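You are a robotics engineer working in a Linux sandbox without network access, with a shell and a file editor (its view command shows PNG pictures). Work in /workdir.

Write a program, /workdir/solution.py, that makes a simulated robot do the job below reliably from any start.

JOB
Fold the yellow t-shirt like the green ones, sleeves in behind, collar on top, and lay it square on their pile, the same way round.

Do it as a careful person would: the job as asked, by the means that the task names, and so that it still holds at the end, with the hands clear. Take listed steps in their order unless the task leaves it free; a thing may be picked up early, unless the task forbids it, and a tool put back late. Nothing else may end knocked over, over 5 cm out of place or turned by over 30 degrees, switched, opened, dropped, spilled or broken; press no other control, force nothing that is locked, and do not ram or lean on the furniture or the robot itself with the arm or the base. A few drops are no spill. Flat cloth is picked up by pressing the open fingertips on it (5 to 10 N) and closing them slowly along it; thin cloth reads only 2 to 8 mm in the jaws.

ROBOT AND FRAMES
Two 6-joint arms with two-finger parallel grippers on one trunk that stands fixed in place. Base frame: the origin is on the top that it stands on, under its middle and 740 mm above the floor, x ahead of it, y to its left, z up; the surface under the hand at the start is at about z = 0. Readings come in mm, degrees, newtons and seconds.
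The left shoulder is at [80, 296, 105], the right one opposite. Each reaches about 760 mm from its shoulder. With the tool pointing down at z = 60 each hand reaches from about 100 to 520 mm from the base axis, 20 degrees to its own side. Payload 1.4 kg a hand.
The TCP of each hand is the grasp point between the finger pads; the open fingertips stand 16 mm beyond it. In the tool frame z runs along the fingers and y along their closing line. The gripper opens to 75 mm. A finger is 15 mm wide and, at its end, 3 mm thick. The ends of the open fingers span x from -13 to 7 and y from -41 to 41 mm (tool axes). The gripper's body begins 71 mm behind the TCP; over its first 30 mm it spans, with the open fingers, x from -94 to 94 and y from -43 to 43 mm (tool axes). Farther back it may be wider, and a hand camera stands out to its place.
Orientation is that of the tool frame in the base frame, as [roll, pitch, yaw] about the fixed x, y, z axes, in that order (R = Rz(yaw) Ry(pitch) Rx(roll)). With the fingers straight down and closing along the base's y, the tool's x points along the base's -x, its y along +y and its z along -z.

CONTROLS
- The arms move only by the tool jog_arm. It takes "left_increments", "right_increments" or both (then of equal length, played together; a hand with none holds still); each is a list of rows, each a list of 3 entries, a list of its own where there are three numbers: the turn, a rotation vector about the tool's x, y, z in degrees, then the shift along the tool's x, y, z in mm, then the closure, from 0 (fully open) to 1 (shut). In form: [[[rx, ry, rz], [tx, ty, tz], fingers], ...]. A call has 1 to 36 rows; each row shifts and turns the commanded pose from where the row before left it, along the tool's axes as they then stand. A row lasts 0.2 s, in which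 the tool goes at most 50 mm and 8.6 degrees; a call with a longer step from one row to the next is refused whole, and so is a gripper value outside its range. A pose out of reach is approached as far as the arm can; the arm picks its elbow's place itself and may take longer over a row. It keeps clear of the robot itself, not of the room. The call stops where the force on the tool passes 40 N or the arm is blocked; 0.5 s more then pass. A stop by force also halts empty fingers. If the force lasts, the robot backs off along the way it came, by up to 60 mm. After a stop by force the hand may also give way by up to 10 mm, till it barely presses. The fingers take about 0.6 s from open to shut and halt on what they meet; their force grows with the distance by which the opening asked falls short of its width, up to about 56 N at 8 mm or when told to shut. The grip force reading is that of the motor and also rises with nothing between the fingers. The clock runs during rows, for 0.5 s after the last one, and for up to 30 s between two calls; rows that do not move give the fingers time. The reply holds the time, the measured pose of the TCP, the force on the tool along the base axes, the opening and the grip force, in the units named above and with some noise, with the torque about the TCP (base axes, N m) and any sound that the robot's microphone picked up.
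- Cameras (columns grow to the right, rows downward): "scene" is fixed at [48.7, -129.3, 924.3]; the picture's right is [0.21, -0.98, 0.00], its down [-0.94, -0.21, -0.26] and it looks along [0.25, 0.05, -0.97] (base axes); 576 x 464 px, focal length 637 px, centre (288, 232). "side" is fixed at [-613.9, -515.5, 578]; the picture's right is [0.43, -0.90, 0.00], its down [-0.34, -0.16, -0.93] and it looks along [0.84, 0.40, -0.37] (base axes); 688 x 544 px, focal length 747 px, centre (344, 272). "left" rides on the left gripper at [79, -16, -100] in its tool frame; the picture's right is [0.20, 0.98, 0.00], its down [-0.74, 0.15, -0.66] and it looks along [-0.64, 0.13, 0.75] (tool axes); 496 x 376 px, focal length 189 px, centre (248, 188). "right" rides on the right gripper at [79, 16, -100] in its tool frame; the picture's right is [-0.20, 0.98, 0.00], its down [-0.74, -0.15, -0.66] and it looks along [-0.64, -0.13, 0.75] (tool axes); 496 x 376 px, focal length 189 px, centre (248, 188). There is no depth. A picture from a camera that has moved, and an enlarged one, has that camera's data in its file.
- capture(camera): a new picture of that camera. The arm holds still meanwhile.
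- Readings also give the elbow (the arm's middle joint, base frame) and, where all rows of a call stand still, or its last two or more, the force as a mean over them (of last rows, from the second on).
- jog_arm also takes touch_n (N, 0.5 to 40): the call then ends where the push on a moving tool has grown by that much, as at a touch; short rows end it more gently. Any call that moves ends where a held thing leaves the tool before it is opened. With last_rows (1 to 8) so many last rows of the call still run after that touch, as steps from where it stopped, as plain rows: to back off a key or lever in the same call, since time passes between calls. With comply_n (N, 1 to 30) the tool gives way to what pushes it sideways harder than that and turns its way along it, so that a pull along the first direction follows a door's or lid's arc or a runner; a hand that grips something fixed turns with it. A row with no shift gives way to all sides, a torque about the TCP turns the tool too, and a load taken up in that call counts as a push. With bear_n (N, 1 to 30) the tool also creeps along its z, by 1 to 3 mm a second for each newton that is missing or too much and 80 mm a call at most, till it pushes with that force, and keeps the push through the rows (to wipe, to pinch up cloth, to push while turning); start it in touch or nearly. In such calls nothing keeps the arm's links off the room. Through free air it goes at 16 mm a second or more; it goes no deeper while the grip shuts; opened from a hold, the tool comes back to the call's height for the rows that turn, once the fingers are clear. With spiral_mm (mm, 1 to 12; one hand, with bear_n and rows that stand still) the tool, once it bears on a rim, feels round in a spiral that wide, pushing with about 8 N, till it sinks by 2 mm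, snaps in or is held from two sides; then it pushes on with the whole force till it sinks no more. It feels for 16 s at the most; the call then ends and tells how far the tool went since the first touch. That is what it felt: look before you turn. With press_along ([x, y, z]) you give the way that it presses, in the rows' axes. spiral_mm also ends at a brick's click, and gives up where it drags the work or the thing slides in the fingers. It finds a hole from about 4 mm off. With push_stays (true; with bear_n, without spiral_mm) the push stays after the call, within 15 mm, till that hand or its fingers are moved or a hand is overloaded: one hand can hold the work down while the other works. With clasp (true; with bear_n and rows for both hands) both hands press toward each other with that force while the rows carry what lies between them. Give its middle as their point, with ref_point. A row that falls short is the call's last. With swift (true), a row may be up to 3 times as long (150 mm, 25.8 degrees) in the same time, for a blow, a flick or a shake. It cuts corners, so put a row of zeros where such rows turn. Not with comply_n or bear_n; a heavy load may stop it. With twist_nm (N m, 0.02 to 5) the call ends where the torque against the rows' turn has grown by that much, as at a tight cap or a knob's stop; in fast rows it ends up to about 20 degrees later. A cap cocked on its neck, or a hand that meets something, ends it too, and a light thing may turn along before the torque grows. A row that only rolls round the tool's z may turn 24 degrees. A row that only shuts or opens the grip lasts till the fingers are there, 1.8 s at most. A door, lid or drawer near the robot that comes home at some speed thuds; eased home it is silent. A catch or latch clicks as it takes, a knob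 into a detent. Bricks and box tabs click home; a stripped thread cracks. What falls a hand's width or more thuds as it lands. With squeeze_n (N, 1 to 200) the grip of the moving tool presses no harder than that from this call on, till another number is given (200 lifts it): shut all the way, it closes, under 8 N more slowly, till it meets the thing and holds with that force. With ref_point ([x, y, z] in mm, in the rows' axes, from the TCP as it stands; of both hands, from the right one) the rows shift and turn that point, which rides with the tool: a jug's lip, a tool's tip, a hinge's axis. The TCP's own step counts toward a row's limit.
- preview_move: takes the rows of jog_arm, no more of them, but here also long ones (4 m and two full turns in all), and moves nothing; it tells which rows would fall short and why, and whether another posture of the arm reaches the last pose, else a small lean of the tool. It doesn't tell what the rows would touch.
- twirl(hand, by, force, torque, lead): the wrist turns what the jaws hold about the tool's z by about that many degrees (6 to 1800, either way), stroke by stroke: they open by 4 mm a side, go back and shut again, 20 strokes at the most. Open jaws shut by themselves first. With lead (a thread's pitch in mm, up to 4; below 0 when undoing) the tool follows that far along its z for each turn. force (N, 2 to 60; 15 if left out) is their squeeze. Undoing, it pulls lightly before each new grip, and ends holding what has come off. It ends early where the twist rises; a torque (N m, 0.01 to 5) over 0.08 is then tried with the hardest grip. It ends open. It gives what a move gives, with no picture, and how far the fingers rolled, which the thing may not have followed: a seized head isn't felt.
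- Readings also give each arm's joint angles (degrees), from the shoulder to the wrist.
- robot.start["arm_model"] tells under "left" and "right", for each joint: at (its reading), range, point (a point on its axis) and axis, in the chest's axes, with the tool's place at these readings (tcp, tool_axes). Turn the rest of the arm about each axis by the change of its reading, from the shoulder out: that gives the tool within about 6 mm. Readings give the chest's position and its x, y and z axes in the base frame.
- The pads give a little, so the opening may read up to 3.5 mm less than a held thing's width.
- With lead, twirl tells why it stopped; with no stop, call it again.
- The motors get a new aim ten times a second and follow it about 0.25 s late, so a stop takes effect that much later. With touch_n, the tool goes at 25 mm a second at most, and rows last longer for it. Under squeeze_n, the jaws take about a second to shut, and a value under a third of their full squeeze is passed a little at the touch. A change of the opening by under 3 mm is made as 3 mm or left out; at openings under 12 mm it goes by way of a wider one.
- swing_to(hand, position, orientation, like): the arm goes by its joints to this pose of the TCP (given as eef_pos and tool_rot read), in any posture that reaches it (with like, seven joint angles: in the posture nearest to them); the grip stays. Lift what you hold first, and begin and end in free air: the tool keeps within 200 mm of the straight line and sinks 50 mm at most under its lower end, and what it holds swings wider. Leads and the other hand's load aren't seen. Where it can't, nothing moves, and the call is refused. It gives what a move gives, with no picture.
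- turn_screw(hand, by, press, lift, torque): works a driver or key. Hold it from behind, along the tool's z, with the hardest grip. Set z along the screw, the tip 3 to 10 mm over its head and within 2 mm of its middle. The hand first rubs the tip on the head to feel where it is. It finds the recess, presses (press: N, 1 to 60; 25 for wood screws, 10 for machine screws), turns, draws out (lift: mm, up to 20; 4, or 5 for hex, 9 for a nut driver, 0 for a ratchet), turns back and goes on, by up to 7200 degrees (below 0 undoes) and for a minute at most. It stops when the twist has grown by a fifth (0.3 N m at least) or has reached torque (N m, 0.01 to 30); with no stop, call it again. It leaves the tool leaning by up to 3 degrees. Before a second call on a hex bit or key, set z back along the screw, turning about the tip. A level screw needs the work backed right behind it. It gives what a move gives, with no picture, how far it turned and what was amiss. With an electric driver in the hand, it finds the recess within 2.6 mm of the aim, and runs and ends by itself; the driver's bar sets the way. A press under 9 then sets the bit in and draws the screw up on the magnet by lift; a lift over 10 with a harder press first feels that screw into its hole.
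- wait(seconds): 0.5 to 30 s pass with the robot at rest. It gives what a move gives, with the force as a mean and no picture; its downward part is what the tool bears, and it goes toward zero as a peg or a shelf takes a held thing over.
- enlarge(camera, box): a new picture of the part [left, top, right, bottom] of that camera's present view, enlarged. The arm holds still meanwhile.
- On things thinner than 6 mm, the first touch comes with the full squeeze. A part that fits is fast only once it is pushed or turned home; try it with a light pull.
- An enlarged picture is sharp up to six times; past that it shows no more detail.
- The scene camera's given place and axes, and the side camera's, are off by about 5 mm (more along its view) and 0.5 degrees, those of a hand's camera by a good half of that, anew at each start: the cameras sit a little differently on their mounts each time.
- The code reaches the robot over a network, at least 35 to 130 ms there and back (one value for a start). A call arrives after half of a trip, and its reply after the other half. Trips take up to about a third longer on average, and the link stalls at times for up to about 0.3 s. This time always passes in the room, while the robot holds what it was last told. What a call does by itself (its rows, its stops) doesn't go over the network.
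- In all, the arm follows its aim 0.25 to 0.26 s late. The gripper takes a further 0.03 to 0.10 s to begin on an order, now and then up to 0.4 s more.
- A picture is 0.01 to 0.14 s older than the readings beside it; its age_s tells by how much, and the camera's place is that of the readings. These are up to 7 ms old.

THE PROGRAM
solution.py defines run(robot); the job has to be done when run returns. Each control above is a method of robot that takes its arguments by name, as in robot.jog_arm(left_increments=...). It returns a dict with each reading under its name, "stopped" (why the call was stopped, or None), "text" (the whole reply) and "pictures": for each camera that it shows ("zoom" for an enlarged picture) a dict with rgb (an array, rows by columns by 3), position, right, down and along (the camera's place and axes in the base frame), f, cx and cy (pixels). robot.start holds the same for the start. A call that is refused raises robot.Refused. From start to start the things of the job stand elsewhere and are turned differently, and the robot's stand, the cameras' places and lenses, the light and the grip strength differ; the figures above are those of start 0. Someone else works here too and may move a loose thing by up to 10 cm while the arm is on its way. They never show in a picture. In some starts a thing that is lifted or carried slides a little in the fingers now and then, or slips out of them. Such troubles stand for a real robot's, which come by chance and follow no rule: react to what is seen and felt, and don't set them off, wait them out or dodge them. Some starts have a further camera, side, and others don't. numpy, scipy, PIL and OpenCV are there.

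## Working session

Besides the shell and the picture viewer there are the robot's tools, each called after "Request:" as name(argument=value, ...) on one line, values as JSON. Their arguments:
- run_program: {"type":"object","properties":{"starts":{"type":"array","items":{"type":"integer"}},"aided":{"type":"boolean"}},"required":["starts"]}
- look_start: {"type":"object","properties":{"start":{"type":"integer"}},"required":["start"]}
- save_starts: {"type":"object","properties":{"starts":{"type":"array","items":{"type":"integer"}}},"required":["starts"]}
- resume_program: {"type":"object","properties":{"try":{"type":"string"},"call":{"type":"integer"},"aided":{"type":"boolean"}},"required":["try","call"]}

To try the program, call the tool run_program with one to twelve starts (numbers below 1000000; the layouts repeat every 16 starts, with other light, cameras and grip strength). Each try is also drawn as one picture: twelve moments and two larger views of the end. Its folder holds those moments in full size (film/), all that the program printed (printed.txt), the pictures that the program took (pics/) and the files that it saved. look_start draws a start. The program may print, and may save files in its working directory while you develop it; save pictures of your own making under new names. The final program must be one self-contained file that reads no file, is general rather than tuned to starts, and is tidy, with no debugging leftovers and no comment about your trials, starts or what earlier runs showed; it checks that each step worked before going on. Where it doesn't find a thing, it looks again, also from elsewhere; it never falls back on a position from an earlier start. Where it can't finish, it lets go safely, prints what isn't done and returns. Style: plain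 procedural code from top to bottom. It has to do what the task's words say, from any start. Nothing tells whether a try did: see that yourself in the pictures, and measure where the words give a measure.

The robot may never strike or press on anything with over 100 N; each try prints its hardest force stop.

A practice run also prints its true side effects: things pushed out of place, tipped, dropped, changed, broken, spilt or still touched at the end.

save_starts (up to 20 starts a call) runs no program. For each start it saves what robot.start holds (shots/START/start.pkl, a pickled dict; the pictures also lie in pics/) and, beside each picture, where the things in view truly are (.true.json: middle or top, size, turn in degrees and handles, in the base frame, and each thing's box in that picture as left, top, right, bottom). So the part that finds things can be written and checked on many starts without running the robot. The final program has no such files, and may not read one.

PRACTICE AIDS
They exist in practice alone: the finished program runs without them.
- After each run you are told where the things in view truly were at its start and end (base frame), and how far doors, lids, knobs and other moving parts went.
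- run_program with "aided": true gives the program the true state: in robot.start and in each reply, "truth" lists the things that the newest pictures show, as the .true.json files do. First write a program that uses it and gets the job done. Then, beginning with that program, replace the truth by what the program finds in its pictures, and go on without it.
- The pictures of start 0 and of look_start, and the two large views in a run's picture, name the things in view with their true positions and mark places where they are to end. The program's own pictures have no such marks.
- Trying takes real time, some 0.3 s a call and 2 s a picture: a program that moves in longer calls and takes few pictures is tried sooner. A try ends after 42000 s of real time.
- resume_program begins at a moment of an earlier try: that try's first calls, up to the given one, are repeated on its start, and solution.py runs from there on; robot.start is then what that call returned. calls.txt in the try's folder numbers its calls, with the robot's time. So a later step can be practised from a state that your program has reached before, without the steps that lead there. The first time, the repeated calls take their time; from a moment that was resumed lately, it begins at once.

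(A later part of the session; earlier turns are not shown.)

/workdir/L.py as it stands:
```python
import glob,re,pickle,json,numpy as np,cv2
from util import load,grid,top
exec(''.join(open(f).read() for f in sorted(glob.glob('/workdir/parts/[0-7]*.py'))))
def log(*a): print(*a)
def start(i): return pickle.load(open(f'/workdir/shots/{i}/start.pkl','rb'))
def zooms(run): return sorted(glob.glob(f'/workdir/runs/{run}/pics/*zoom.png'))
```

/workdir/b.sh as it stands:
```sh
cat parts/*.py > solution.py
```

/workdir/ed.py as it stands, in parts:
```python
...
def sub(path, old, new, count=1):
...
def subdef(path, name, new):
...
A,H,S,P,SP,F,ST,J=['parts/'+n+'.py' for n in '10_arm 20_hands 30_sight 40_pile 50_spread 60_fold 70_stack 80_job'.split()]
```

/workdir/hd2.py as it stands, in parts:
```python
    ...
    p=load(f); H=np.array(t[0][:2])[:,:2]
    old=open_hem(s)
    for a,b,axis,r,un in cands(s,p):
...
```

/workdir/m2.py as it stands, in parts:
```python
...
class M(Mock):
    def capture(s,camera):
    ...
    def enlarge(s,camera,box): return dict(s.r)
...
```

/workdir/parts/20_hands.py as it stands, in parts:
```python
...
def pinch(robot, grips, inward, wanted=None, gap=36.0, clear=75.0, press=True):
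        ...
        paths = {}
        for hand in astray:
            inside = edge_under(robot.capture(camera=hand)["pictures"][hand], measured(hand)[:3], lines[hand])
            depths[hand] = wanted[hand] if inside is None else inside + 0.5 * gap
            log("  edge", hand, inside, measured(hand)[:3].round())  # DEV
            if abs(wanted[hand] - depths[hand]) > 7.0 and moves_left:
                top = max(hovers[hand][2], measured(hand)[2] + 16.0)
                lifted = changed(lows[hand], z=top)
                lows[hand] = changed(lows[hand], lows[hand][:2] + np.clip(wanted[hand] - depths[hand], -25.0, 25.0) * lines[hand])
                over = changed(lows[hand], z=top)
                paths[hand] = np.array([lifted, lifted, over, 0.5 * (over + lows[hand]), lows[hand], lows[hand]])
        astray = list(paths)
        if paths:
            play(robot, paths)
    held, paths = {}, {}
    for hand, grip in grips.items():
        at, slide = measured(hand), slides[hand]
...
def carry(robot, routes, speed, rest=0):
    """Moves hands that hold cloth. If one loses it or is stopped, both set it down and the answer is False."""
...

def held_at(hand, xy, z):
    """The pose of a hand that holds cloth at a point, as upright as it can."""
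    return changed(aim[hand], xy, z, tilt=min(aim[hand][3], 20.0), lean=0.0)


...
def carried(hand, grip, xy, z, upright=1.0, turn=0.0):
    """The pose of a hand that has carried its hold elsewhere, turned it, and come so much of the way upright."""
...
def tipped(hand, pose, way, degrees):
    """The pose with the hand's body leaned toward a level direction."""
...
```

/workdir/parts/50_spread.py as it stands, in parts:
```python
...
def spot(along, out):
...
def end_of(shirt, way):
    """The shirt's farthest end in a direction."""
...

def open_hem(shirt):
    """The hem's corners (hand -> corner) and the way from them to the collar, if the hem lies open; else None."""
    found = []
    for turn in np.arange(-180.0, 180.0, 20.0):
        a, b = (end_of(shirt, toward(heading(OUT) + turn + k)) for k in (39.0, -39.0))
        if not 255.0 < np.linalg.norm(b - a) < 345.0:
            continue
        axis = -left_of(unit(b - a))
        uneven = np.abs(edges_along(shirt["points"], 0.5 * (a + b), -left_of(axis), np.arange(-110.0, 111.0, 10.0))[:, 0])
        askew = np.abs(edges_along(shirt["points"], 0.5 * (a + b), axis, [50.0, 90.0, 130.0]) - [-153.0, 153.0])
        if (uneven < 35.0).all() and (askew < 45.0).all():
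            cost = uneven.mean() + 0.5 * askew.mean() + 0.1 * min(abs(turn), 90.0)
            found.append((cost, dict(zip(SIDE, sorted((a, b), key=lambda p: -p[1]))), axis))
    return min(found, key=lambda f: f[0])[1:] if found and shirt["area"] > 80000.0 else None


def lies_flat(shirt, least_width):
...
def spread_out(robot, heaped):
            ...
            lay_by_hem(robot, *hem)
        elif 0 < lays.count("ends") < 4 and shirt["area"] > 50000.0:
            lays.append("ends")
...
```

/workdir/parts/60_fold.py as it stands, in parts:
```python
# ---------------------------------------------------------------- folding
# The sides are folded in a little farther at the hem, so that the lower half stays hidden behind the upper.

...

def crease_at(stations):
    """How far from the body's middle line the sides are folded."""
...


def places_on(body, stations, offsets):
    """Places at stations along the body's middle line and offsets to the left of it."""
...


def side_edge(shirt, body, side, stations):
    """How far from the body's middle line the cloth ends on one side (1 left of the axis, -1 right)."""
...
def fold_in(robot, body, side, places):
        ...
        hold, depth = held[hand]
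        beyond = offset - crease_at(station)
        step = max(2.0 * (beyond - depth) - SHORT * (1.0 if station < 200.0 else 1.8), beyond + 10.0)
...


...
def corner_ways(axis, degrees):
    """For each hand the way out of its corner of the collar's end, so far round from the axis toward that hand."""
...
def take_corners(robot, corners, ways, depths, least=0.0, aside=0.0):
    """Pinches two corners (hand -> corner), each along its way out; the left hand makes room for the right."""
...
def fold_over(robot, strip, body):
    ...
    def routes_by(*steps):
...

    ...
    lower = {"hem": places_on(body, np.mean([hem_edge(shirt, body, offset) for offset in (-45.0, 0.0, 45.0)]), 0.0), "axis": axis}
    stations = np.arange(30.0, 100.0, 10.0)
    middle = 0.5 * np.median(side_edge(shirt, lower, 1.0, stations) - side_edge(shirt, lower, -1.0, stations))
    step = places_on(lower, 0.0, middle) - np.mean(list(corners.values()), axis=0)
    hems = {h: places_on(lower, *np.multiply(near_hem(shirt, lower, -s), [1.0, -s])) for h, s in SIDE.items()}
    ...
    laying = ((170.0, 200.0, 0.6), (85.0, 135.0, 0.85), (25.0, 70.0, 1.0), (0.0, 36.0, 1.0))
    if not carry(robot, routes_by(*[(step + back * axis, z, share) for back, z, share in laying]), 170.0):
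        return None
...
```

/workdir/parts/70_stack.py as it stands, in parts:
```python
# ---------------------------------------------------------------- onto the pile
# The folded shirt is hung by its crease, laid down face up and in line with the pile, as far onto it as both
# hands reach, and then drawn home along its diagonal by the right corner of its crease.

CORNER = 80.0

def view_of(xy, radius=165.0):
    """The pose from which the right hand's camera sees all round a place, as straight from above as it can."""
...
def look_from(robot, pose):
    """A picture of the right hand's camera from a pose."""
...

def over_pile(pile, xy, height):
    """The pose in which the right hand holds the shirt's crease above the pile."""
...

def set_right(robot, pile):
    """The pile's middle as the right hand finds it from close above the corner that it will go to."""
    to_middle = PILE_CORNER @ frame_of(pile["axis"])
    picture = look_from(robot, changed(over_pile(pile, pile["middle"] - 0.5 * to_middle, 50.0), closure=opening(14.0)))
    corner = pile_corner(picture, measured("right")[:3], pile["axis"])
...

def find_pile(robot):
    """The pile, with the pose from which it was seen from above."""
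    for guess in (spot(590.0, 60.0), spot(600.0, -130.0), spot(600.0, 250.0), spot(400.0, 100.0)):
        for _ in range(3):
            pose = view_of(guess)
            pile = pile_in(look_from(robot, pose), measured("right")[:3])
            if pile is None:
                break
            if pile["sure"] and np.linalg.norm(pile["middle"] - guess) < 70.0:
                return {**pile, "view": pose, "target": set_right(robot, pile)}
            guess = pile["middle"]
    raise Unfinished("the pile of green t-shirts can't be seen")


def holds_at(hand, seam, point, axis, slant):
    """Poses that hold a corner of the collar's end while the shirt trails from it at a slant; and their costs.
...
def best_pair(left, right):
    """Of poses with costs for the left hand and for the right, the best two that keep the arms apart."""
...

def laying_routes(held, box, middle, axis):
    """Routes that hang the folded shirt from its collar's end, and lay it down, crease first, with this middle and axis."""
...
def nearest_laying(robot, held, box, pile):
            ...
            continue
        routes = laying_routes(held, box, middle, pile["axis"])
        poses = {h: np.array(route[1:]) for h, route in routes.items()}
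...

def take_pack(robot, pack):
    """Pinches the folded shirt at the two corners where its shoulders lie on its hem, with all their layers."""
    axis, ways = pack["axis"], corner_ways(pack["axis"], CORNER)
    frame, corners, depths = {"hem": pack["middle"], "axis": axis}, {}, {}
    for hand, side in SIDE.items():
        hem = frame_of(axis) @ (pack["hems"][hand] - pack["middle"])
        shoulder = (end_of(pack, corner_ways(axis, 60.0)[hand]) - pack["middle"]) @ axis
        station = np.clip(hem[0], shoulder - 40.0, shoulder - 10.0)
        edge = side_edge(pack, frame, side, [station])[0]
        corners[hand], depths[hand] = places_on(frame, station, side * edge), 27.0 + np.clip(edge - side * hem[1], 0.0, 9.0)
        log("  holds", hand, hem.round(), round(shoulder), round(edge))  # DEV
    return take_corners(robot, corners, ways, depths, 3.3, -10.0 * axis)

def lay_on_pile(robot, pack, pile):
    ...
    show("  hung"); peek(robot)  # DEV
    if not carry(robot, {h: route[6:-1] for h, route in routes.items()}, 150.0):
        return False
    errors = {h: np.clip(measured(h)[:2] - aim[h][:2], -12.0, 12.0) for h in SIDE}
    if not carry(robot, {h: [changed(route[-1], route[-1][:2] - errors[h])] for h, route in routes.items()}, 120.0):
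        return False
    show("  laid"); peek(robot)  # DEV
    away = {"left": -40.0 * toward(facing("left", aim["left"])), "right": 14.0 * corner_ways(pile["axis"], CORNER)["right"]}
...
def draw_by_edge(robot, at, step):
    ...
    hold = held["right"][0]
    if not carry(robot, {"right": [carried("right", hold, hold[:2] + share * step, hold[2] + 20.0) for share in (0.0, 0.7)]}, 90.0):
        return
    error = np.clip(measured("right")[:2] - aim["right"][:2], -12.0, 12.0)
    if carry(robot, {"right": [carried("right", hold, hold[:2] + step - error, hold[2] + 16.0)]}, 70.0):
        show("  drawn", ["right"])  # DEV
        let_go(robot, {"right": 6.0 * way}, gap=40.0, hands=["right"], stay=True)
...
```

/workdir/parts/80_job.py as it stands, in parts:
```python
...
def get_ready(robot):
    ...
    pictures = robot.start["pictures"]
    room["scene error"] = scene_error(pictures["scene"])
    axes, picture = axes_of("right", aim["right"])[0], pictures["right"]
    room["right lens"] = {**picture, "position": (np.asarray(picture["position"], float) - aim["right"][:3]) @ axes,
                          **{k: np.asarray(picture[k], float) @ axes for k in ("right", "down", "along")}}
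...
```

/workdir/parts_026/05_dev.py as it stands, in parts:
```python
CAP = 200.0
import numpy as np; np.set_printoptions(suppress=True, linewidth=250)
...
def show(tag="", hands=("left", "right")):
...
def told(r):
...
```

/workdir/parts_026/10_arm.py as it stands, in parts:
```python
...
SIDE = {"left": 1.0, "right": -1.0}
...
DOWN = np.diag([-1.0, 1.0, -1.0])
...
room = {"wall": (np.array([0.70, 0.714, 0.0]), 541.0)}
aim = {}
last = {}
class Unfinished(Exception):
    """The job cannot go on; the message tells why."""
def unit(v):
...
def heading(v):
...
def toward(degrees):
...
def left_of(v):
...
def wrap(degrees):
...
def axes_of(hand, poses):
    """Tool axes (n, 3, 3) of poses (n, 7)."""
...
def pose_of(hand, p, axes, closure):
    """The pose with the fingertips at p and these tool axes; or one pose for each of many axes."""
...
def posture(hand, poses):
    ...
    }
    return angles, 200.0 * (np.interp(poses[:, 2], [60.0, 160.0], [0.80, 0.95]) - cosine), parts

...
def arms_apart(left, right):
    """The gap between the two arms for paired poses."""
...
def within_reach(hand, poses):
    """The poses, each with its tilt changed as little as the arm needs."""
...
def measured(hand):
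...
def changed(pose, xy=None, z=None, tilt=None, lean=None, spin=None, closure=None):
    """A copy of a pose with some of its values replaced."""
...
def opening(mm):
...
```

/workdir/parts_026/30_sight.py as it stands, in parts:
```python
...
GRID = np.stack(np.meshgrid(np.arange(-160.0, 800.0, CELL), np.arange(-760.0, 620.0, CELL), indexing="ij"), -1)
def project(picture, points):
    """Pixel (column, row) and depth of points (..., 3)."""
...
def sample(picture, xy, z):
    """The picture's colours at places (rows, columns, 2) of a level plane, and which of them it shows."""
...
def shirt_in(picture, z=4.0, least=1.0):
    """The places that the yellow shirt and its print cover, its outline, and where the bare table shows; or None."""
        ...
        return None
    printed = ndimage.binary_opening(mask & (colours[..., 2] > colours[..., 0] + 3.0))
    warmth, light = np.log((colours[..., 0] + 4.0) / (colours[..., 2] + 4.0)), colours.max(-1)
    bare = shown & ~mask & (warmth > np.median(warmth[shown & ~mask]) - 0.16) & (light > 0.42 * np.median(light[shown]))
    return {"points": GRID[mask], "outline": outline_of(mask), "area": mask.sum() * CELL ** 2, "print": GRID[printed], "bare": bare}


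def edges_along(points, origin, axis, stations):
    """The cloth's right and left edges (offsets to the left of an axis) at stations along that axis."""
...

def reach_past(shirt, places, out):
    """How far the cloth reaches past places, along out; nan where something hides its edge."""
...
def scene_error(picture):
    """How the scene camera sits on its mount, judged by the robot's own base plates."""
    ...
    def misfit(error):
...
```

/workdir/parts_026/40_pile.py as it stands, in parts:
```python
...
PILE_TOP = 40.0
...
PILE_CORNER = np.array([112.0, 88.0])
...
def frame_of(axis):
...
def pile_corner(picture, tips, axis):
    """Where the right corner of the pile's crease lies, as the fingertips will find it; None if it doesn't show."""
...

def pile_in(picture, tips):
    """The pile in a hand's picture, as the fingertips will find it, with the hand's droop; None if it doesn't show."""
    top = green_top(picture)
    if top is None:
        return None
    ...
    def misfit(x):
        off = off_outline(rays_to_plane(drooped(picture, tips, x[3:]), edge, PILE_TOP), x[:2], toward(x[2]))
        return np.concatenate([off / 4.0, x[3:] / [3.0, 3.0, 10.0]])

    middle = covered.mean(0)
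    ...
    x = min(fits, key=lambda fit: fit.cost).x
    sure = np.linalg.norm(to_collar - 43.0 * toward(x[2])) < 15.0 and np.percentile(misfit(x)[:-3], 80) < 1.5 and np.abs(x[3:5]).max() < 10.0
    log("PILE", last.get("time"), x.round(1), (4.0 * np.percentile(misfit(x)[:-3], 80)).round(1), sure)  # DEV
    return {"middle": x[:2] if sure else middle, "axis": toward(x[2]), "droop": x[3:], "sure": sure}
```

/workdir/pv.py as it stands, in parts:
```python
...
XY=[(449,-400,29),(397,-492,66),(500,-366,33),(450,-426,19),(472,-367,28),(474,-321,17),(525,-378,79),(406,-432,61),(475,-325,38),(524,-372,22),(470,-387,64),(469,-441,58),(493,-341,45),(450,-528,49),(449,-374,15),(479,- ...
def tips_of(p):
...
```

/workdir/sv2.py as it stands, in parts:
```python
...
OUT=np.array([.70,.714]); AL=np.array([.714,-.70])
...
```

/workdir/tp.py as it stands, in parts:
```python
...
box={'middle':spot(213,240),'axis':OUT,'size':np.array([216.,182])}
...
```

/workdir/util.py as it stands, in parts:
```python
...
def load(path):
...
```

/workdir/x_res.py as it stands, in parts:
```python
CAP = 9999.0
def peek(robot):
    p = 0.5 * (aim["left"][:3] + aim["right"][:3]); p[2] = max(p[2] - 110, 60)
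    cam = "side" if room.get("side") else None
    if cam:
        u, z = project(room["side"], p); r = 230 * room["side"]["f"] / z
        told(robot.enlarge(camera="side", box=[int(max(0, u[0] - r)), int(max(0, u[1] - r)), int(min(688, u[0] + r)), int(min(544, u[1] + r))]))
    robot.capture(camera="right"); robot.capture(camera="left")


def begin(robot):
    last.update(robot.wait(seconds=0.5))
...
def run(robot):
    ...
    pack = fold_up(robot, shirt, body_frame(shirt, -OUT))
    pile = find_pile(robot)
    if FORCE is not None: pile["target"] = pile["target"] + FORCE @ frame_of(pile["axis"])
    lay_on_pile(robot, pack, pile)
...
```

View /workdir/v/a.png

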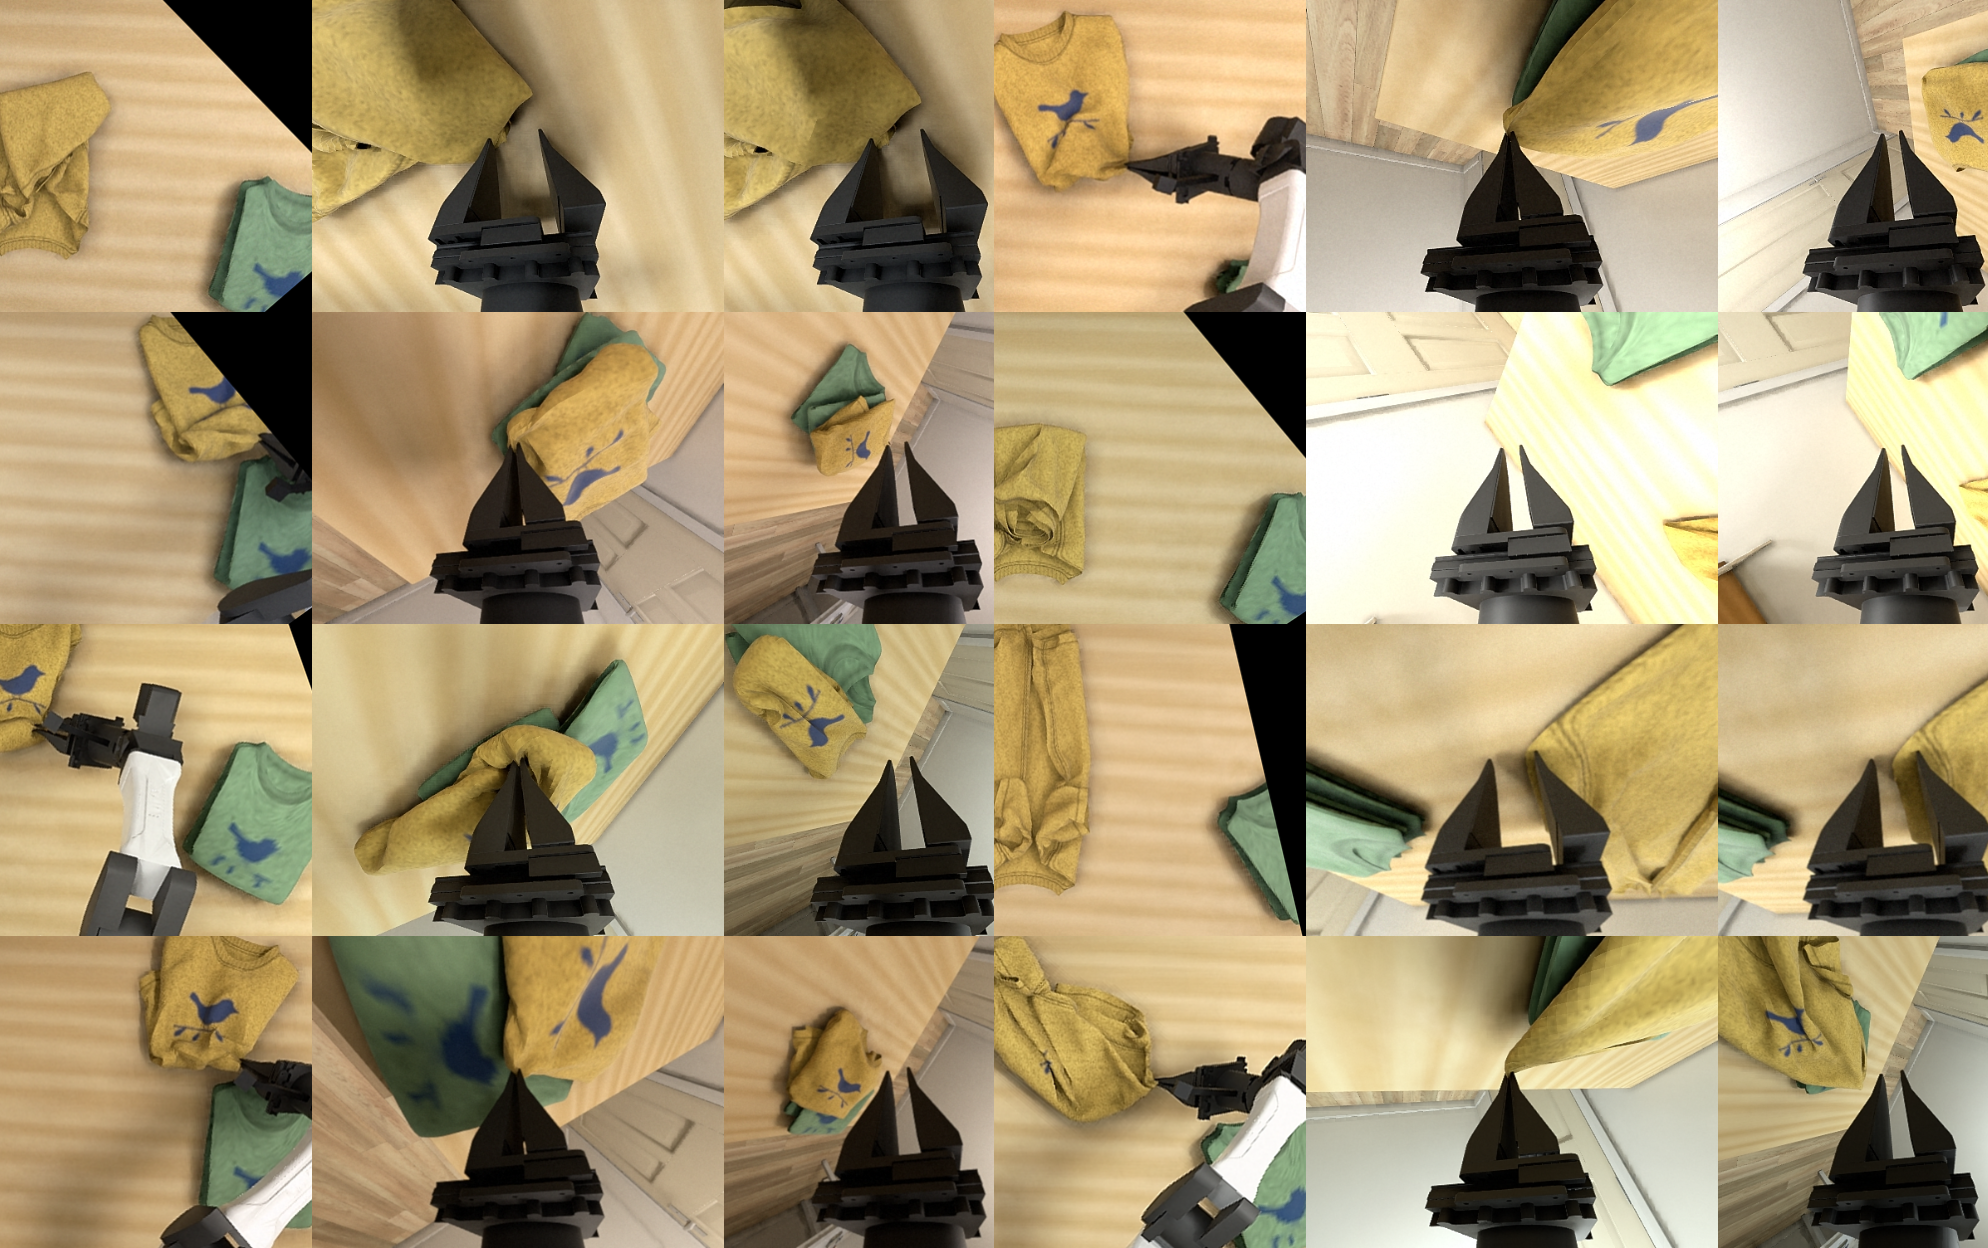

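```bash
cd /workdir && cp -r parts parts_029 && cat ed.py && python - <<'E'
from ed import *
# arm: keep the elbow well bent near the table
sub(A,'np.interp(poses[:, 2], [60.0, 160.0], [0.80, 0.95])','np.interp(poses[:, 2], [15.0, 40.0, 160.0], [0.68, 0.84, 0.95])')
# hands
sub(H,'''                lows[hand] = changed(lows[hand], lows[hand][:2] + np.clip(wanted[hand] - depths[hand], -25.0, 25.0) * lines[hand])
''','''                step = np.clip(wanted[hand] - depths[hand], -25.0, 25.0) * lines[hand]
                lows[hand] = within_reach(hand, changed(lows[hand], lows[hand][:2] + step))[0]
''')
sub(H,'''def held_at(hand, xy, z):''','''def set_down(robot, routes, speed):
    """Carries cloth along routes; their last step makes up for how far the soft arms have trailed until then."""
    if not carry(robot, {h: route[:-1] for h, route in routes.items()}, speed):
        return False
    lags = {h: np.clip(aim[h][:2] - measured(h)[:2], -12.0, 12.0) for h in routes}
    return carry(robot, {h: [changed(route[-1], route[-1][:2] + lags[h])] for h, route in routes.items()}, 0.7 * speed)


def held_at(hand, xy, z):''')
# sight
sub(S,'''    printed = ndimage.binary_opening(mask & (colours[..., 2] > colours[..., 0] + 3.0))
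''','''    hull = cv2.fillConvexPoly(np.zeros(mask.shape, np.uint8), cv2.convexHull(cv2.findNonZero(mask.astype(np.uint8))), 1) > 0
    blue = (colours[..., 2] > colours[..., 0] + 3.0) & (colours[..., 2] > colours[..., 1])
    printed = ndimage.binary_opening(blue & (mask | hull & ndimage.binary_closing(mask, iterations=8)))
    mask = ndimage.binary_fill_holes(mask | printed)
''')
sub(S,'''"print": GRID[printed], "bare": bare}''','''"print": GRID[printed],
            "bare": bare, "picture": picture}''')
sub(S,'''def reach_past(''','''def stitched(shirt, middle, inward, offsets, edge):
    """Whether a line of stitches runs just inside an edge; edge is how far inward it lies at offsets from its middle."""
    along, steps = np.arange(offsets[0], offsets[-1]), np.arange(-45.0, 70.0)
    colours, _ = sample(shirt["picture"], middle - along[:, None, None] * left_of(inward) + steps[:, None] * inward, 6.0)
    line = ndimage.gaussian_filter(np.log(colours[..., :2].sum(-1) + 8.0), (4.0, 1.2), order=(0, 2))
    near = np.abs(steps - np.interp(along, offsets, edge)[:, None] - 16.0) < 8.0
    return np.percentile((line * near).max(1), 15.0) > 0.012


def reach_past(''')
subdef(SP,'open_hem','''def open_hem(shirt):
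    """The hem's corners (hand -> corner) and the way from them to the collar, if the hem lies open; else None."""
    found, offsets = [], np.arange(-110.0, 111.0, 10.0)
    for turn in np.arange(-180.0, 180.0, 15.0):
        a, b = (end_of(shirt, toward(heading(OUT) + turn + k)) for k in (39.0, -39.0))
        if not 255.0 < np.linalg.norm(b - a) < 345.0:
            continue
        middle, axis = 0.5 * (a + b), -left_of(unit(b - a))
        edge = edges_along(shirt["points"], middle, -left_of(axis), offsets)[:, 0]
        askew = np.abs(edges_along(shirt["points"], middle, axis, [50.0, 90.0, 130.0]) - [-153.0, 153.0])
        square = (askew < 45.0).all() and shirt["area"] > 85000.0
        if (np.abs(edge) < 35.0).all() and (square or np.abs(edge).mean() < 18.0 and stitched(shirt, middle, axis, offsets, edge)):
            cost = np.abs(edge).mean() + 0.1 * min(abs(turn), 90.0) + (0.5 * askew.mean() if square else 130.0 - 0.25 * np.linalg.norm(b - a))
            found.append((cost, dict(zip(SIDE, sorted((a, b), key=lambda p: -p[1]))), axis))
    return min(found, key=lambda f: f[0])[1:] if found else None
''')
sub(SP,'''        elif 0 < lays.count("ends") < 4 and shirt["area"] > 50000.0:''','''        elif 0 < lays.count("ends") < (7 if shirt["area"] > 90000.0 else 3) and shirt["area"] > 50000.0:''')
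E
cat > hd3.py <<'E'
from L import *
from sv2 import tt
S=pickle.load(open('/tmp/hd.pkl','rb'))
for f,t,_ in S:
    p=load(f); s=shirt_in(p); H=np.array(t[0][:2])[:,:2]; h=open_hem(s)
    if h:
        a,b=h[0].values(); err=min(max(np.linalg.norm(a-H[0]),np.linalg.norm(b-H[1])),max(np.linalg.norm(a-H[1]),np.linalg.norm(b-H[0])))
        if err>28 or s['area']<95000: print(f[5:-10],round(s['area']/1e3),round(err),len(s['print']),len(_['print']))
    elif s['area']>95000: print('none',f[5:-10],round(s['area']/1e3))
E
python hd3.py
```

```text
import re
def sub(path, old, new, count=1):
    s=open(path).read(); assert old in s, (path, old[:60]); open(path,'w').write(s.replace(old,new,count))
def subdef(path, name, new):
    s=open(path).read(); m=re.search(r'^def '+name+r'\(.*?(?=^def |^[A-Z_]+ = |^# ---|\Z)', s, re.S|re.M); assert m, name
    tail='\n\n' if m.end()<len(s) else ''
    open(path,'w').write(s[:m.start()]+(new.strip('\n')+'\n'+tail if new else '')+s[m.end():])
A,H,S,P,SP,F,ST,J=['parts/'+n+'.py' for n in '10_arm 20_hands 30_sight 40_pile 50_spread 60_fold 70_stack 80_job'.split()]
017_start0/pics/021 90 15 0 0
none 017_start4/pics/048 113
017_start4/pics/065 112 28 320 320
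none 017_start4/pics/099 97
017_start4/pics/132 77 35 5 0
017_start9/pics/032 134 30 0 0
018_start20/pics/031 107 30 0 0
018_start20/pics/054 123 37 0 0
018_start20/pics/064 125 31 0 0
018_start20/pics/080 69 42 0 0
018_start27/pics/087 88 21 142 142
019_start36/pics/051 80 38 0 0
019_start37/pics/034 104 254 0 0
none 019_start37/pics/045 109
019_start37/pics/083 87 31 0 0
019_start37/pics/102 130 32 0 0
none 019_start38/pics/028 98
019_start41/pics/050 64 46 0 0
019_start41/pics/088 100 59 0 0
019_start41/pics/098 97 46 363 379
```

```bash
cd /workdir && python - <<'E'
from ed import *
sub(S,'''    hull = cv2.fillConvexPoly(np.zeros(mask.shape, np.uint8), cv2.convexHull(cv2.findNonZero(mask.astype(np.uint8))), 1) > 0
    blue = (colours[..., 2] > colours[..., 0] + 3.0) & (colours[..., 2] > colours[..., 1])
    printed = ndimage.binary_opening(blue & (mask | hull & ndimage.binary_closing(mask, iterations=8)))
''','''    sealed = ndimage.binary_fill_holes(mask | ndimage.binary_closing(mask, iterations=6))
    printed = ndimage.binary_opening(sealed & (colours[..., 2] > colours[..., 0] + 3.0) & (colours[..., 2] > colours[..., 1]))
''')
# fold
s=open(F).read()
a=s.index('# The sides are folded'); b=s.index('def places_on')
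s=s[:a]+'''# The shirt lies face down. Its sides are folded in with their sleeves, and its shoulders are then laid on its hem.

CREASE, SHORT = 85.0, 20.0
FLIP_SPIN = {"left": 90.0, "right": -65.0}


'''+s[b:]
s=s.replace('crease_at(stations)','CREASE').replace('crease_at(station)','CREASE')
open(F,'w').write(s)
sub(F,'stations = np.arange(30.0, 100.0, 10.0)\n    middle','stations = np.arange(20.0, 90.0, 10.0)\n    middle')
sub(F,'step = places_on(lower, 0.0, middle)','step = places_on(lower, 10.0, middle)')
sub(F,'if not carry(robot, routes_by(*[(step + back * axis, z, share) for back, z, share in laying]), 170.0):','if not set_down(robot, routes_by(*[(step + back * axis, z, share) for back, z, share in laying]), 170.0):')
# pile refit
sub(P,'def pile_in(picture, tips):','def pile_in(picture, tips, known=None):')
sub(P,'''with the hand's droop; None if it doesn't show."""''','''with the hand's droop; None if it doesn't show.

    known is where its middle has been found from close by."""''')
sub(P,'''        return np.concatenate([off / 4.0, x[3:] / [3.0, 3.0, 10.0]])
''','''        return np.concatenate([off / 4.0, x[3:] / [3.0, 3.0, 10.0], np.tile((x[:2] - known) / 4.0, 20) if known is not None else []])
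''')
sub(P,'''    sure = np.linalg.norm(to_collar - 43.0 * toward(x[2])) < 15.0 and np.percentile(misfit(x)[:-3], 80) < 1.5 and np.abs(x[3:5]).max() < 10.0
    log("PILE", last.get("time"), x.round(1), (4.0 * np.percentile(misfit(x)[:-3], 80)).round(1), sure)  # DEV
''','''    fit = np.percentile(misfit(x)[:len(edge)], 80)
    sure = np.linalg.norm(to_collar - 43.0 * toward(x[2])) < 15.0 and fit < 1.5 and np.abs(x[3:5]).max() < 10.0
    log("PILE", last.get("time"), x.round(1), (4.0 * fit).round(1), sure)  # DEV
''')
E
cat pv.py | head -30; python - <<'E'
from L import *
from pv import XY,tips_of
for d,f in (('029_start32','101'),):
    p=load(f'runs/{d}/pics/{f}_right.png'); t=tips_of(p); print(t)
    pile_in(p,t); pile_in(p,t,np.array([449.,-400]))
    pile_in(p,t,np.array([455.,-395]))
E
```

```text
from L import *
import L
XY=[(449,-400,29),(397,-492,66),(500,-366,33),(450,-426,19),(472,-367,28),(474,-321,17),(525,-378,79),(406,-432,61),(475,-325,38),(524,-372,22),(470,-387,64),(469,-441,58),(493,-341,45),(450,-528,49),(449,-374,15),(479,-364,50)]
def tips_of(p):
    R=np.array([p['right'],p['down'],p['along']]); lens=np.array([[-0.20,0.98,0.],[-0.74,-0.15,-0.66],[-0.64,-0.13,0.75]])
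    return np.array(p['position'])+R.T@lens@(FINGERTIPS-[79,16,-100])
def views(pat):
  for d in sorted(glob.glob(pat)):
    t=open(d+'/log.txt').read(); n=t.count('PILE'); c=0
    for q in sorted(glob.glob(d+'/pics/*_right.png'))[1:]:
        p=load(q)
        if p['position'][2]>300 and p['position'][1]<-100 and c<n:
            c+=1; yield d,XY[int(d.split('start')[1])%16],p
[ 417.456156 -329.024308  439.775256]
PILE None [ 505.8 -366.5   29.4    1.6   -6.9    0. ] 1.3 True
PILE None [ 449.2 -400.    30.6   -2.8    0.9   11.3] 2.0 True
PILE None [ 455.2 -395.    30.5   -2.2    0.1   11.5] 1.9 True
```

```bash
cd /workdir && python - <<'E'
from ed import *
s=open(ST).read()
a=s.index('# The folded shirt is hung'); b=s.index('CORNER = 80.0')
s=s[:a]+'''# The folded shirt is hung by the corners of its collar's end and laid on the pile, crease first. Where the left
# hand doesn't reach far enough for that, the right hand then draws it home by its crease.

'''+s[b:]
s=s.replace('pile["target"]','pile["middle"]')
open(ST,'w').write(s)
subdef(ST,'over_pile','')
subdef(ST,'set_right','''def set_right(robot, middle, axis):
    """The pile's middle as the right hand finds it from close above the right corner of its crease, or None."""
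    to_middle, found = PILE_CORNER @ frame_of(axis), None
    axes = Rot.from_euler("z", heading(axis) - 90.0, degrees=True).as_matrix() @ DOWN
    for _ in range(3):
        pose = pose_of("right", np.array([*(middle - 0.5 * to_middle), PILE_TOP + 50.0]), axes, opening(14.0))
        corner = pile_corner(look_from(robot, tipped("right", pose, -to_middle, 25.0)), measured("right")[:3], axis)
        log("  corner", corner is not None and (frame_of(axis) @ (corner + to_middle - middle)).round())  # DEV
        if corner is None or np.linalg.norm(corner + to_middle - middle) > 100.0:
            break
        found, guess, middle = corner + to_middle, middle, corner + to_middle
        if np.linalg.norm(found - guess) < 30.0:
            break
    return found
''')
subdef(ST,'find_pile','''def find_pile(robot):
    """The pile, with the pose from which it was seen from above."""
    for guess in (spot(590.0, 60.0), spot(600.0, -130.0), spot(600.0, 250.0), spot(400.0, 100.0)):
        for _ in range(3):
            pose = view_of(guess)
            picture, tips = look_from(robot, pose), measured("right")[:3]
            pile = pile_in(picture, tips)
            if pile is None:
                break
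            if pile["sure"] and np.linalg.norm(pile["middle"] - guess) < 70.0:
                closer = pile_in(picture, tips, set_right(robot, pile["middle"], pile["axis"]))
                return {**(closer if closer["sure"] else pile), "view": pose}
            guess = pile["middle"]
    raise Unfinished("the pile of green t-shirts can't be seen")
''')
subdef(ST,'laying_routes','''def laying_routes(held, box, middle, axis, ground):
    """Routes that hang the folded shirt from its collar's end, and lay it down, crease first, with this middle and axis.

    ground is the height on which the collar comes to lie."""
    places = {h: frame_of(box["axis"]) @ (hold[:2] - box["middle"]) + [0.0, TAUT * SIDE[h]] for h, hold in held.items()}
    length = 0.5 * (box["size"][0] + places["left"][0] + places["right"][0])
    turn, low, high = wrap(heading(axis) - heading(box["axis"])), ground + 30.0, PILE_TOP + length + 25.0
    ways = corner_ways(box["axis"], CORNER)
    seams = {h: -SIDE[h] * left_of(ways[h]) @ axes_of(h, hold)[0, :2] for h, hold in held.items()}

    def step(at, way, back, z, slant):
        return best_pair(*(holds_at(h, seams[h], [*(at + (places[h] - [back, 0.0]) @ frame_of(way)), z], way, slant) for h in SIDE))

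    pairs = [{"left": aim["left"], "right": changed(held["right"], z=24.0)}, step(box["middle"], box["axis"], 35.0, 100.0, 45.0),
             step(box["middle"], box["axis"], 120.0, 175.0, 0.0)]
    pairs += [step((1.0 - s) * box["middle"] + s * middle, toward(heading(box["axis"]) + s * turn), back, high, 0.0)
              for s, back in ((0.0, 150.0), (0.5, 150.0), (1.0, length))]
    pairs += [step(middle, axis, share * length, low + rise * (high - low), slant)
              for share, rise, slant in ((0.98, 0.82, 0.0), (0.55, 0.52, 25.0), (0.18, 0.16, 60.0), (0.0, 0.0, 80.0))]
    return {h: [pair[h] for pair in pairs] for h in SIDE}
''')
sub(ST,'CORNER = 80.0','CORNER, TAUT = 80.0, 9.0')
sub(ST,'routes = laying_routes(held, box, middle, pile["axis"])','routes = laying_routes(held, box, middle, pile["axis"], np.interp(short[0], [45.0, 110.0], [PILE_TOP, 8.0]))')
subdef(ST,'take_pack','''def take_pack(robot, pack):
    """Pinches the folded shirt at the two corners where its shoulders lie on its hem, with all their layers."""
    axis, ways = pack["axis"], corner_ways(pack["axis"], CORNER)
    frame, corners, depths = {"hem": pack["middle"], "axis": axis}, {}, {}
    for hand, side in SIDE.items():
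        hem = frame_of(axis) @ (pack["hems"][hand] - pack["middle"])
        station = np.clip(hem[0] - 3.0, 0.5 * pack["size"][0] - 55.0, 0.5 * pack["size"][0] - 28.0)
        edge = side_edge(pack, frame, side, [station])[0]
        corners[hand], depths[hand] = places_on(frame, station, side * edge), np.clip(edge - side * hem[1] + 24.0, 30.0, 44.0)
        log("  holds", hand, hem.round(), round(station), round(edge))  # DEV
    return take_corners(robot, corners, ways, depths, 3.3, -10.0 * axis)
''')
sub(ST,'''    if not carry(robot, {h: route[6:-1] for h, route in routes.items()}, 150.0):
        return False
    errors = {h: np.clip(measured(h)[:2] - aim[h][:2], -12.0, 12.0) for h in SIDE}
    if not carry(robot, {h: [changed(route[-1], route[-1][:2] - errors[h])] for h, route in routes.items()}, 120.0):
        return False
''','''    if not set_down(robot, {h: route[6:] for h, route in routes.items()}, 150.0):
        return False
''')
sub(ST,'''    if not carry(robot, {"right": [carried("right", hold, hold[:2] + share * step, hold[2] + 20.0) for share in (0.0, 0.7)]}, 90.0):
        return
    error = np.clip(measured("right")[:2] - aim["right"][:2], -12.0, 12.0)
    if carry(robot, {"right": [carried("right", hold, hold[:2] + step - error, hold[2] + 16.0)]}, 70.0):
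''','''    if set_down(robot, {"right": [carried("right", hold, hold[:2] + share * step, hold[2] + 18.0) for share in (0.0, 0.7, 1.0)]}, 90.0):
''')
sub(J,'''    room["scene error"] = scene_error(pictures["scene"])
''','''    room["scene error"] = scene_error(pictures["scene"])
    room["side"] = pictures.get("side")  # DEV
''')
s=open('parts/05_dev.py').read()
s=s.replace('CAP = 200.0','CAP = 260.0').replace('''def peek(robot):
    pass
''','''def peek(robot):
    p = 0.5 * (aim["left"][:3] + aim["right"][:3]); p[2] = max(p[2] - 110, 60)
    if room.get("side"):
        u, z = project(room["side"], p); r = 230 * room["side"]["f"] / z
        told(robot.enlarge(camera="side", box=[int(max(0, u[0] - r)), int(max(0, u[1] - r)), int(min(688, u[0] + r)), int(min(544, u[1] + r))]))
    told(robot.capture(camera="right")); robot.capture(camera="left")
''')
open('parts/05_dev.py','w').write(s)
s=open('x_res.py').read()
s=s[:s.index('def peek')]+s[s.index('def begin'):]
s=s.replace('pile["target"]','pile["middle"]')
open('x_res.py','w').write(s)
E
cat m2.py; cat tp.py; cat t.py | head -50
```

```text
from mock import *
import t
import sys
class M(Mock):
    def capture(s,camera):
        r=dict(s.r)
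        if camera=='side': raise Exception()
        if camera=='scene':
            import inspect; names=[f.function for f in inspect.stack()]
            if 'begin' in names: p=s.start['pictures']['scene']
            else: p=s.scene(names)
        elif camera=='right' and s.r['right_eef_pos'][2]>100:
            import t; p=t.green_pic(s,hand_pic(s,camera),s.i,'laid' in open('log.txt').read())
        else: p=hand_pic(s,camera)
        r['pictures']={camera:p}; return r
    def enlarge(s,camera,box): return dict(s.r)
def poly_pic(m,pts):
    from util import proj
    p=dict(m.start['pictures']['scene']); p={k:(np.array(v) if k in('position','right','down','along') else v) for k,v in p.items()}
    q0=m.g['remounted'](p,m.g['room']['scene error']); im=np.full(p['rgb'].shape,(215,180,130),np.uint8); cv2.fillPoly(im,[proj(q0,[[*(t*TT+n*N),0] for t,n in pts]).astype(np.int32)],(200,170,70)); p['rgb']=im; return p
def sym(l): return [(213+u,n) for u,n in l]+[(213-u,n) for u,n in l[::-1]]
def scene(m,names):
    if 'fold_over' in names: m.folded=True; return poly_pic(m,sym([(79,335),(88,30)]))
    if getattr(m,'folded',False): return poly_pic(m,sym([(86,145),(88,335),(57,368),(30,352)]))
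    return poly_pic(m,sym([(79,430),(88,35),(57,2),(30,18)]))
if __name__=='__main__':
    os.makedirs('/tmp/m',exist_ok=True); os.chdir('/tmp/m'); open('log.txt','w').close()
    g={}; exec(compile(open('/workdir/solution.py').read(),'solution.py','exec'),g); i=int(sys.argv[1]); m=M(i); m.i=i; m.g=g; m.scene=lambda n: scene(m,n)
    for h in ('left','right'):
        P=g['parked'](h); R=g['axes_of'](h,P)[0]; m.swing_to(h,P[:3]-R@g['FINGERTIPS'],Rot.from_matrix(R).as_euler('xyz',degrees=True))
    g['run'](m); print(open('log.txt').read())
from L import *
from pv import XY
import sys,time
class R:
    class Refused(Exception): pass
    def preview_move(s,**k): return {}
box={'middle':spot(213,240),'axis':OUT,'size':np.array([216.,182])}
ways=corner_ways(OUT,CORNER); held={}
for h,s in SIDE.items():
    c=spot(213-s*88,322); g=grips_for({h:(c-30*ways[h],heading(ways[h]),0.0)},4.0)[h]; held[h]=(changed(g,closure=1.0),30.0); aim[h]=held[h][0]
aim['left']=changed(aim['left'],z=22.,tilt=50.)
print({h:v[0].round() for h,v in held.items()}, arms_apart(aim['left'],aim['right']), arms_apart(held['left'][0],aim['right']))
for k in map(int,sys.argv[1:]):
    x,y,hd=XY[k]; t=time.time(); print(k,end=' ')
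    r=nearest_laying(R(),held,box,{'target':np.array([x,y],float),'axis':toward(hd)})
    p=plan_paths(r,200.); print('   path slack',[slack(h,p[h]).min().round(1) for h in SIDE],'arms',arms_apart(p['left'],p['right']).min().round(),len(p['left']),'cpu',round(time.time()-t,1))
from mock import *
import sys,time
PILE+= [[493,-341,-45],[450,-528,-41],[449,-374,-75],[479,-364,-40]]
def S(run,k): return load(sorted(glob.glob(f'/workdir/runs/{run}/pics/*zoom.png'))[k])
def poly_pic(m,pts):
    from util import proj
    p=dict(m.start['pictures']['scene']); p={k:(np.array(v) if k in('position','right','down','along') else v) for k,v in p.items()}
    q0=m.g['remounted'](p,m.g['room']['scene error']); im=np.full(p['rgb'].shape,(215,180,130),np.uint8); cv2.fillPoly(im,[proj(q0,[[*q,0] for q in pts]).astype(np.int32)],(200,170,70)); p['rgb']=im; return p
def green_pic(m,p,i,yellow=False):
    from util import proj
    p={k:(np.array(v) if k in('position','right','down','along') else v) for k,v in p.items()}
    H=m.g['HALF_TOP']; o=np.vstack([H,(H*[1,-1])[::-1]]); d=m.g['toward'](PILE[i][2]+90); F=np.array([d,[-d[1],d[0]]]); im=np.full(p['rgb'].shape,(215,180,130),np.uint8)
    for q,c in ((o,(200,170,70) if yellow else (120,160,120)),(np.array([[-30,-30],[-30,30],[-70,30],[-70,-30]]),(50,70,120))):
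        cv2.fillPoly(im,[proj(p,np.c_[q@F+PILE[i][:2],np.full(len(q),40)]).astype(np.int32)],c)
    p['rgb']=im; return p
class M(Mock):
    def capture(s,camera):
        r=dict(s.r); g=s.g
        if camera=='scene':
            import inspect; st=inspect.stack(); names=[f.function for f in st]; j=[16,17,18,19,21,22,24,26][s.i%8]
            loc=lambda n: st[names.index(n)].frame.f_locals
            if 'spread_out' in names:
                k=s.k; s.k+=1; fs=sorted(glob.glob(f'/workdir/runs/018_start{j}/pics/*_scene.png'))
                p=g['remounted'](load(fs[min(k,3)+1]),g['scene_error'](load(fs[0]))-g['room']['scene error']); s.flat=p; s.n=0
            elif 'fold_up' in names:
                b=loc('fold_up')['body']; P=lambda l: poly_pic(s,[b['hem']+b['axis']*v+g['left_of'](b['axis'])*u for v,u in l])
                if 'fold_sides' in names:
                    e=8*('draw_to_crease' in names)
                    p=P(((0,155),(0,-78-e),(420,-85-e),(420,100),(370,190),(290,200),(270,155))) if s.n==0 else P(((0,78+e),(0,-78),(420,-85),(420,85+e)))
                    s.n+=not e
                else: p=P(((194-8*('draw_to_crease' in names),85),(194-8*('draw_to_crease' in names),-85),(420,-88),(420,88)))
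            else: p=s.start['pictures']['scene']
        elif camera=='right' and s.r['right_eef_pos'][2]>100: p=green_pic(s,hand_pic(s,camera),s.i,'tow' in open('log.txt').read())
        else: p=hand_pic(s,camera)
        r['pictures']={camera:p}; return r
    def enlarge(s,camera,box): return dict(s.r)
def go(i):
    os.makedirs(f'/tmp/m{i}',exist_ok=True); os.chdir(f'/tmp/m{i}'); open('log.txt','w').close()
    g={}; exec(compile(open('/workdir/solution.py').read(),'solution.py','exec'),g); m=M(i); m.g=g; m.i=i; m.k=0; t=time.time(); g['run'](m); print('==',i,'T',m.r['time'],'cpu',round(time.time()-t,1)); return open('log.txt').read()
if __name__=='__main__':
    for i in sys.argv[2:]:
        print('\n'.join(l[:250] for l in go(int(i)).split('\n') if any(k in l for k in sys.argv[1].split(','))))
```

```bash
cd /workdir && python - <<'E'
from ed import *
sub('t.py','''                else: p=P(((194-8*('draw_to_crease' in names),85),(194-8*('draw_to_crease' in names),-85),(420,-88),(420,88)))
''','''                elif 'fold_over' in names: p=P(((108,84),(108,-84),(400,-88),(400,88)))
                else: p=P(((112,88),(95,57),(110,30),(110,-30),(95,-57),(112,-88),(315,-88),(315,88)))
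''')
sub('t.py',"'tow' in open('log.txt').read()","'laid' in open('log.txt').read()")
sub('tp.py',"held[h]=(changed(g,closure=1.0),30.0); aim[h]=held[h][0]","held[h]=changed(g,closure=1.0); aim[h]=held[h]")
sub('tp.py',"{h:v[0].round() for h,v in held.items()}, arms_apart(aim['left'],aim['right']), arms_apart(held['left'][0],aim['right'])","{h:v.round() for h,v in held.items()}, arms_apart(aim['left'],aim['right']), arms_apart(held['left'],aim['right'])")
sub('tp.py',"'target':","'middle':")
E
sh b.sh; python t.py REACH,ARMS,TURN,FAULT,NO,UNFIN,BOX,OFF,PILE,corner,holds,BAD 0 1 2>&1 | cut -c1-170; python tp.py 0 1 3 6 7 9 10 11 13 | cut -c1-100
```

```text
The t-shirt lies folded on the pile.
== 0 T 160.4 cpu 5.5
BOX 107.4 [303.  15.] 43 [211. 176.] 1.0 7
PILE 111.0 [ 452.6 -402.2   29.1   -0.4   -0.6   -0.1] 0.9 True
  corner [ 0. -0.]
PILE 114.4 [ 452.6 -402.2   29.1   -0.4   -0.6   -0.1] 0.9 True
  holds left [82. 84.] 77 87
  holds right [ 83. -83.] 77 88
TURN [0. 0.] 29 1 [[64,4,-42],[72,12,-2],[72,20,-4],[72,12,-2],[88,0,1],[84,0,1],[76,4,-23],[72,0,-56],[76,-8,-75]] [[28,28,-18],[32,52,-56],[44,48,-44],[40,44,-51],[40,5
OFF 157.4 [-8.  3.] [-107.  -79.] [90. 84.]
BOX 157.4 [ 444. -404.] 29 [203. 168.] 1.0 8
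FAULT the t-shirt is not folded neatly to the size of the others
The t-shirt lies folded on the pile.
== 1 T 164.2 cpu 5.8
ARMS 21.0 0 12 [[103, -80, 25, 34, 3, 8], [184, -167, 2, 0, 7, 48]]
BOX 105.0 [292.  18.] 45 [210. 177.] 1.0 8
PILE 108.6 [ 392.1 -495.1   65.6   -0.5    1.     3. ] 0.9 False
PILE 112.4 [ 402.4 -495.7   66.    -0.6   -1.     0.5] 0.8 True
  corner [4. 2.]
PILE 115.2 [ 402.2 -491.3   65.9    0.2   -1.     1.7] 0.8 True
  holds left [86. 82.] 77 86
  holds right [ 82. -86.] 77 89
TURN [165.   0.] 66 1 [[64,8,-44],[72,16,-3],[72,20,-4],[72,28,-7],[108,0,-5],[96,4,-4],[76,28,-31],[56,32,-75],[56,24,-91]] [[24,28,-20],[32,52,-56],[40,44,-46],[40,48,-
OFF 160.6 [-1.  4.] [-99. -78.] [98. 86.]
BOX 160.6 [ 399. -490.] 65 [204. 169.] 0.99 9
FAULT None
{'left': array([332., 118.,   4.,  -0.,   0., -69.,   1.]), 'right': array([416.,  36.,   4.,  20., 
0 TURN [0. 0.] 29 2 [[64,0,-43],[72,12,-4],[72,16,-5],[72,12,-4],[88,8,0],[84,8,-1],[76,0,-25],[68,0
  preview []
   path slack [np.float64(2.5), np.float64(1.0)] arms 76.0 35 cpu 0.5
1 TURN [165.   0.] 66 1 [[64,0,-43],[72,12,-4],[72,16,-5],[72,28,-9],[108,4,-6],[96,8,-5],[76,32,-33
  preview []
   path slack [np.float64(5.2), np.float64(0.3)] arms 43.0 38 cpu 0.5
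3 TURN [ 0. 15.] 19 1 [[64,0,-43],[72,12,-4],[72,16,-5],[72,8,-2],[84,0,0],[80,0,0],[76,-4,-23],[76,
  preview []
   path slack [np.float64(1.3), np.float64(0.8)] arms 83.0 35 cpu 0.5
6 TURN [105.   0.] 79 -4 [[64,0,-43],[72,12,-4],[72,16,-5],[72,28,-9],[108,-4,20],[100,8,-5],[76,36,
TURN [120.   0.] 79 2 [[64,0,-43],[72,12,-4],[72,16,-5],[72,28,-9],[100,4,-6],[92,8,-6],[72,36,-36],
  preview []
   path slack [np.float64(3.2), np.float64(1.4)] arms 53.0 38 cpu 0.9
7 TURN [75.  0.] 61 -3 [[64,0,-43],[72,12,-4],[72,16,-5],[72,28,-9],[108,-4,21],[100,8,-4],[76,32,-3
TURN [90.  0.] 61 2 [[64,0,-43],[72,12,-4],[72,16,-5],[72,28,-8],[100,4,-5],[92,4,-6],[72,28,-34],[5
  preview []
   path slack [np.float64(3.0), np.float64(0.8)] arms 50.0 37 cpu 0.9
9 TURN [ 0. 15.] 22 1 [[64,0,-43],[72,12,-4],[72,16,-5],[72,4,-1],[80,-4,1],[76,-4,1],[76,-12,-22],[
  preview []
   path slack [np.float64(2.1), np.float64(1.0)] arms 83.0 34 cpu 0.5
10 TURN [60.  0.] 64 1 [[64,0,-43],[72,12,-4],[72,16,-5],[72,24,-8],[108,4,-5],[96,4,-5],[76,28,-32]
  preview []
   path slack [np.float64(1.0), np.float64(0.4)] arms 62.0 38 cpu 0.5
11 TURN [135.   0.] 58 1 [[64,0,-43],[72,12,-4],[72,16,-5],[72,20,-6],[108,-4,22],[96,4,-4],[76,20,-
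  preview []
   path slack [np.float64(0.7), np.float64(0.7)] arms 68.0 40 cpu 0.5
13 TURN [165.  60.] 49 -1 [[64,0,-43],[72,12,-4],[72,16,-5],[72,20,-6],[108,-4,23],[100,8,-1],[76,12
TURN [135.  75.] 49 1 [[64,0,-43],[72,12,-4],[72,16,-5],[72,20,-6],[108,-4,23],[100,8,-2],[76,20,-29
  preview []
   path slack [np.float64(1.4), np.float64(1.2)] arms 80.0 40 cpu 0.9
```

```bash
cd /workdir && sh b.sh
```

```text
(no output)
```

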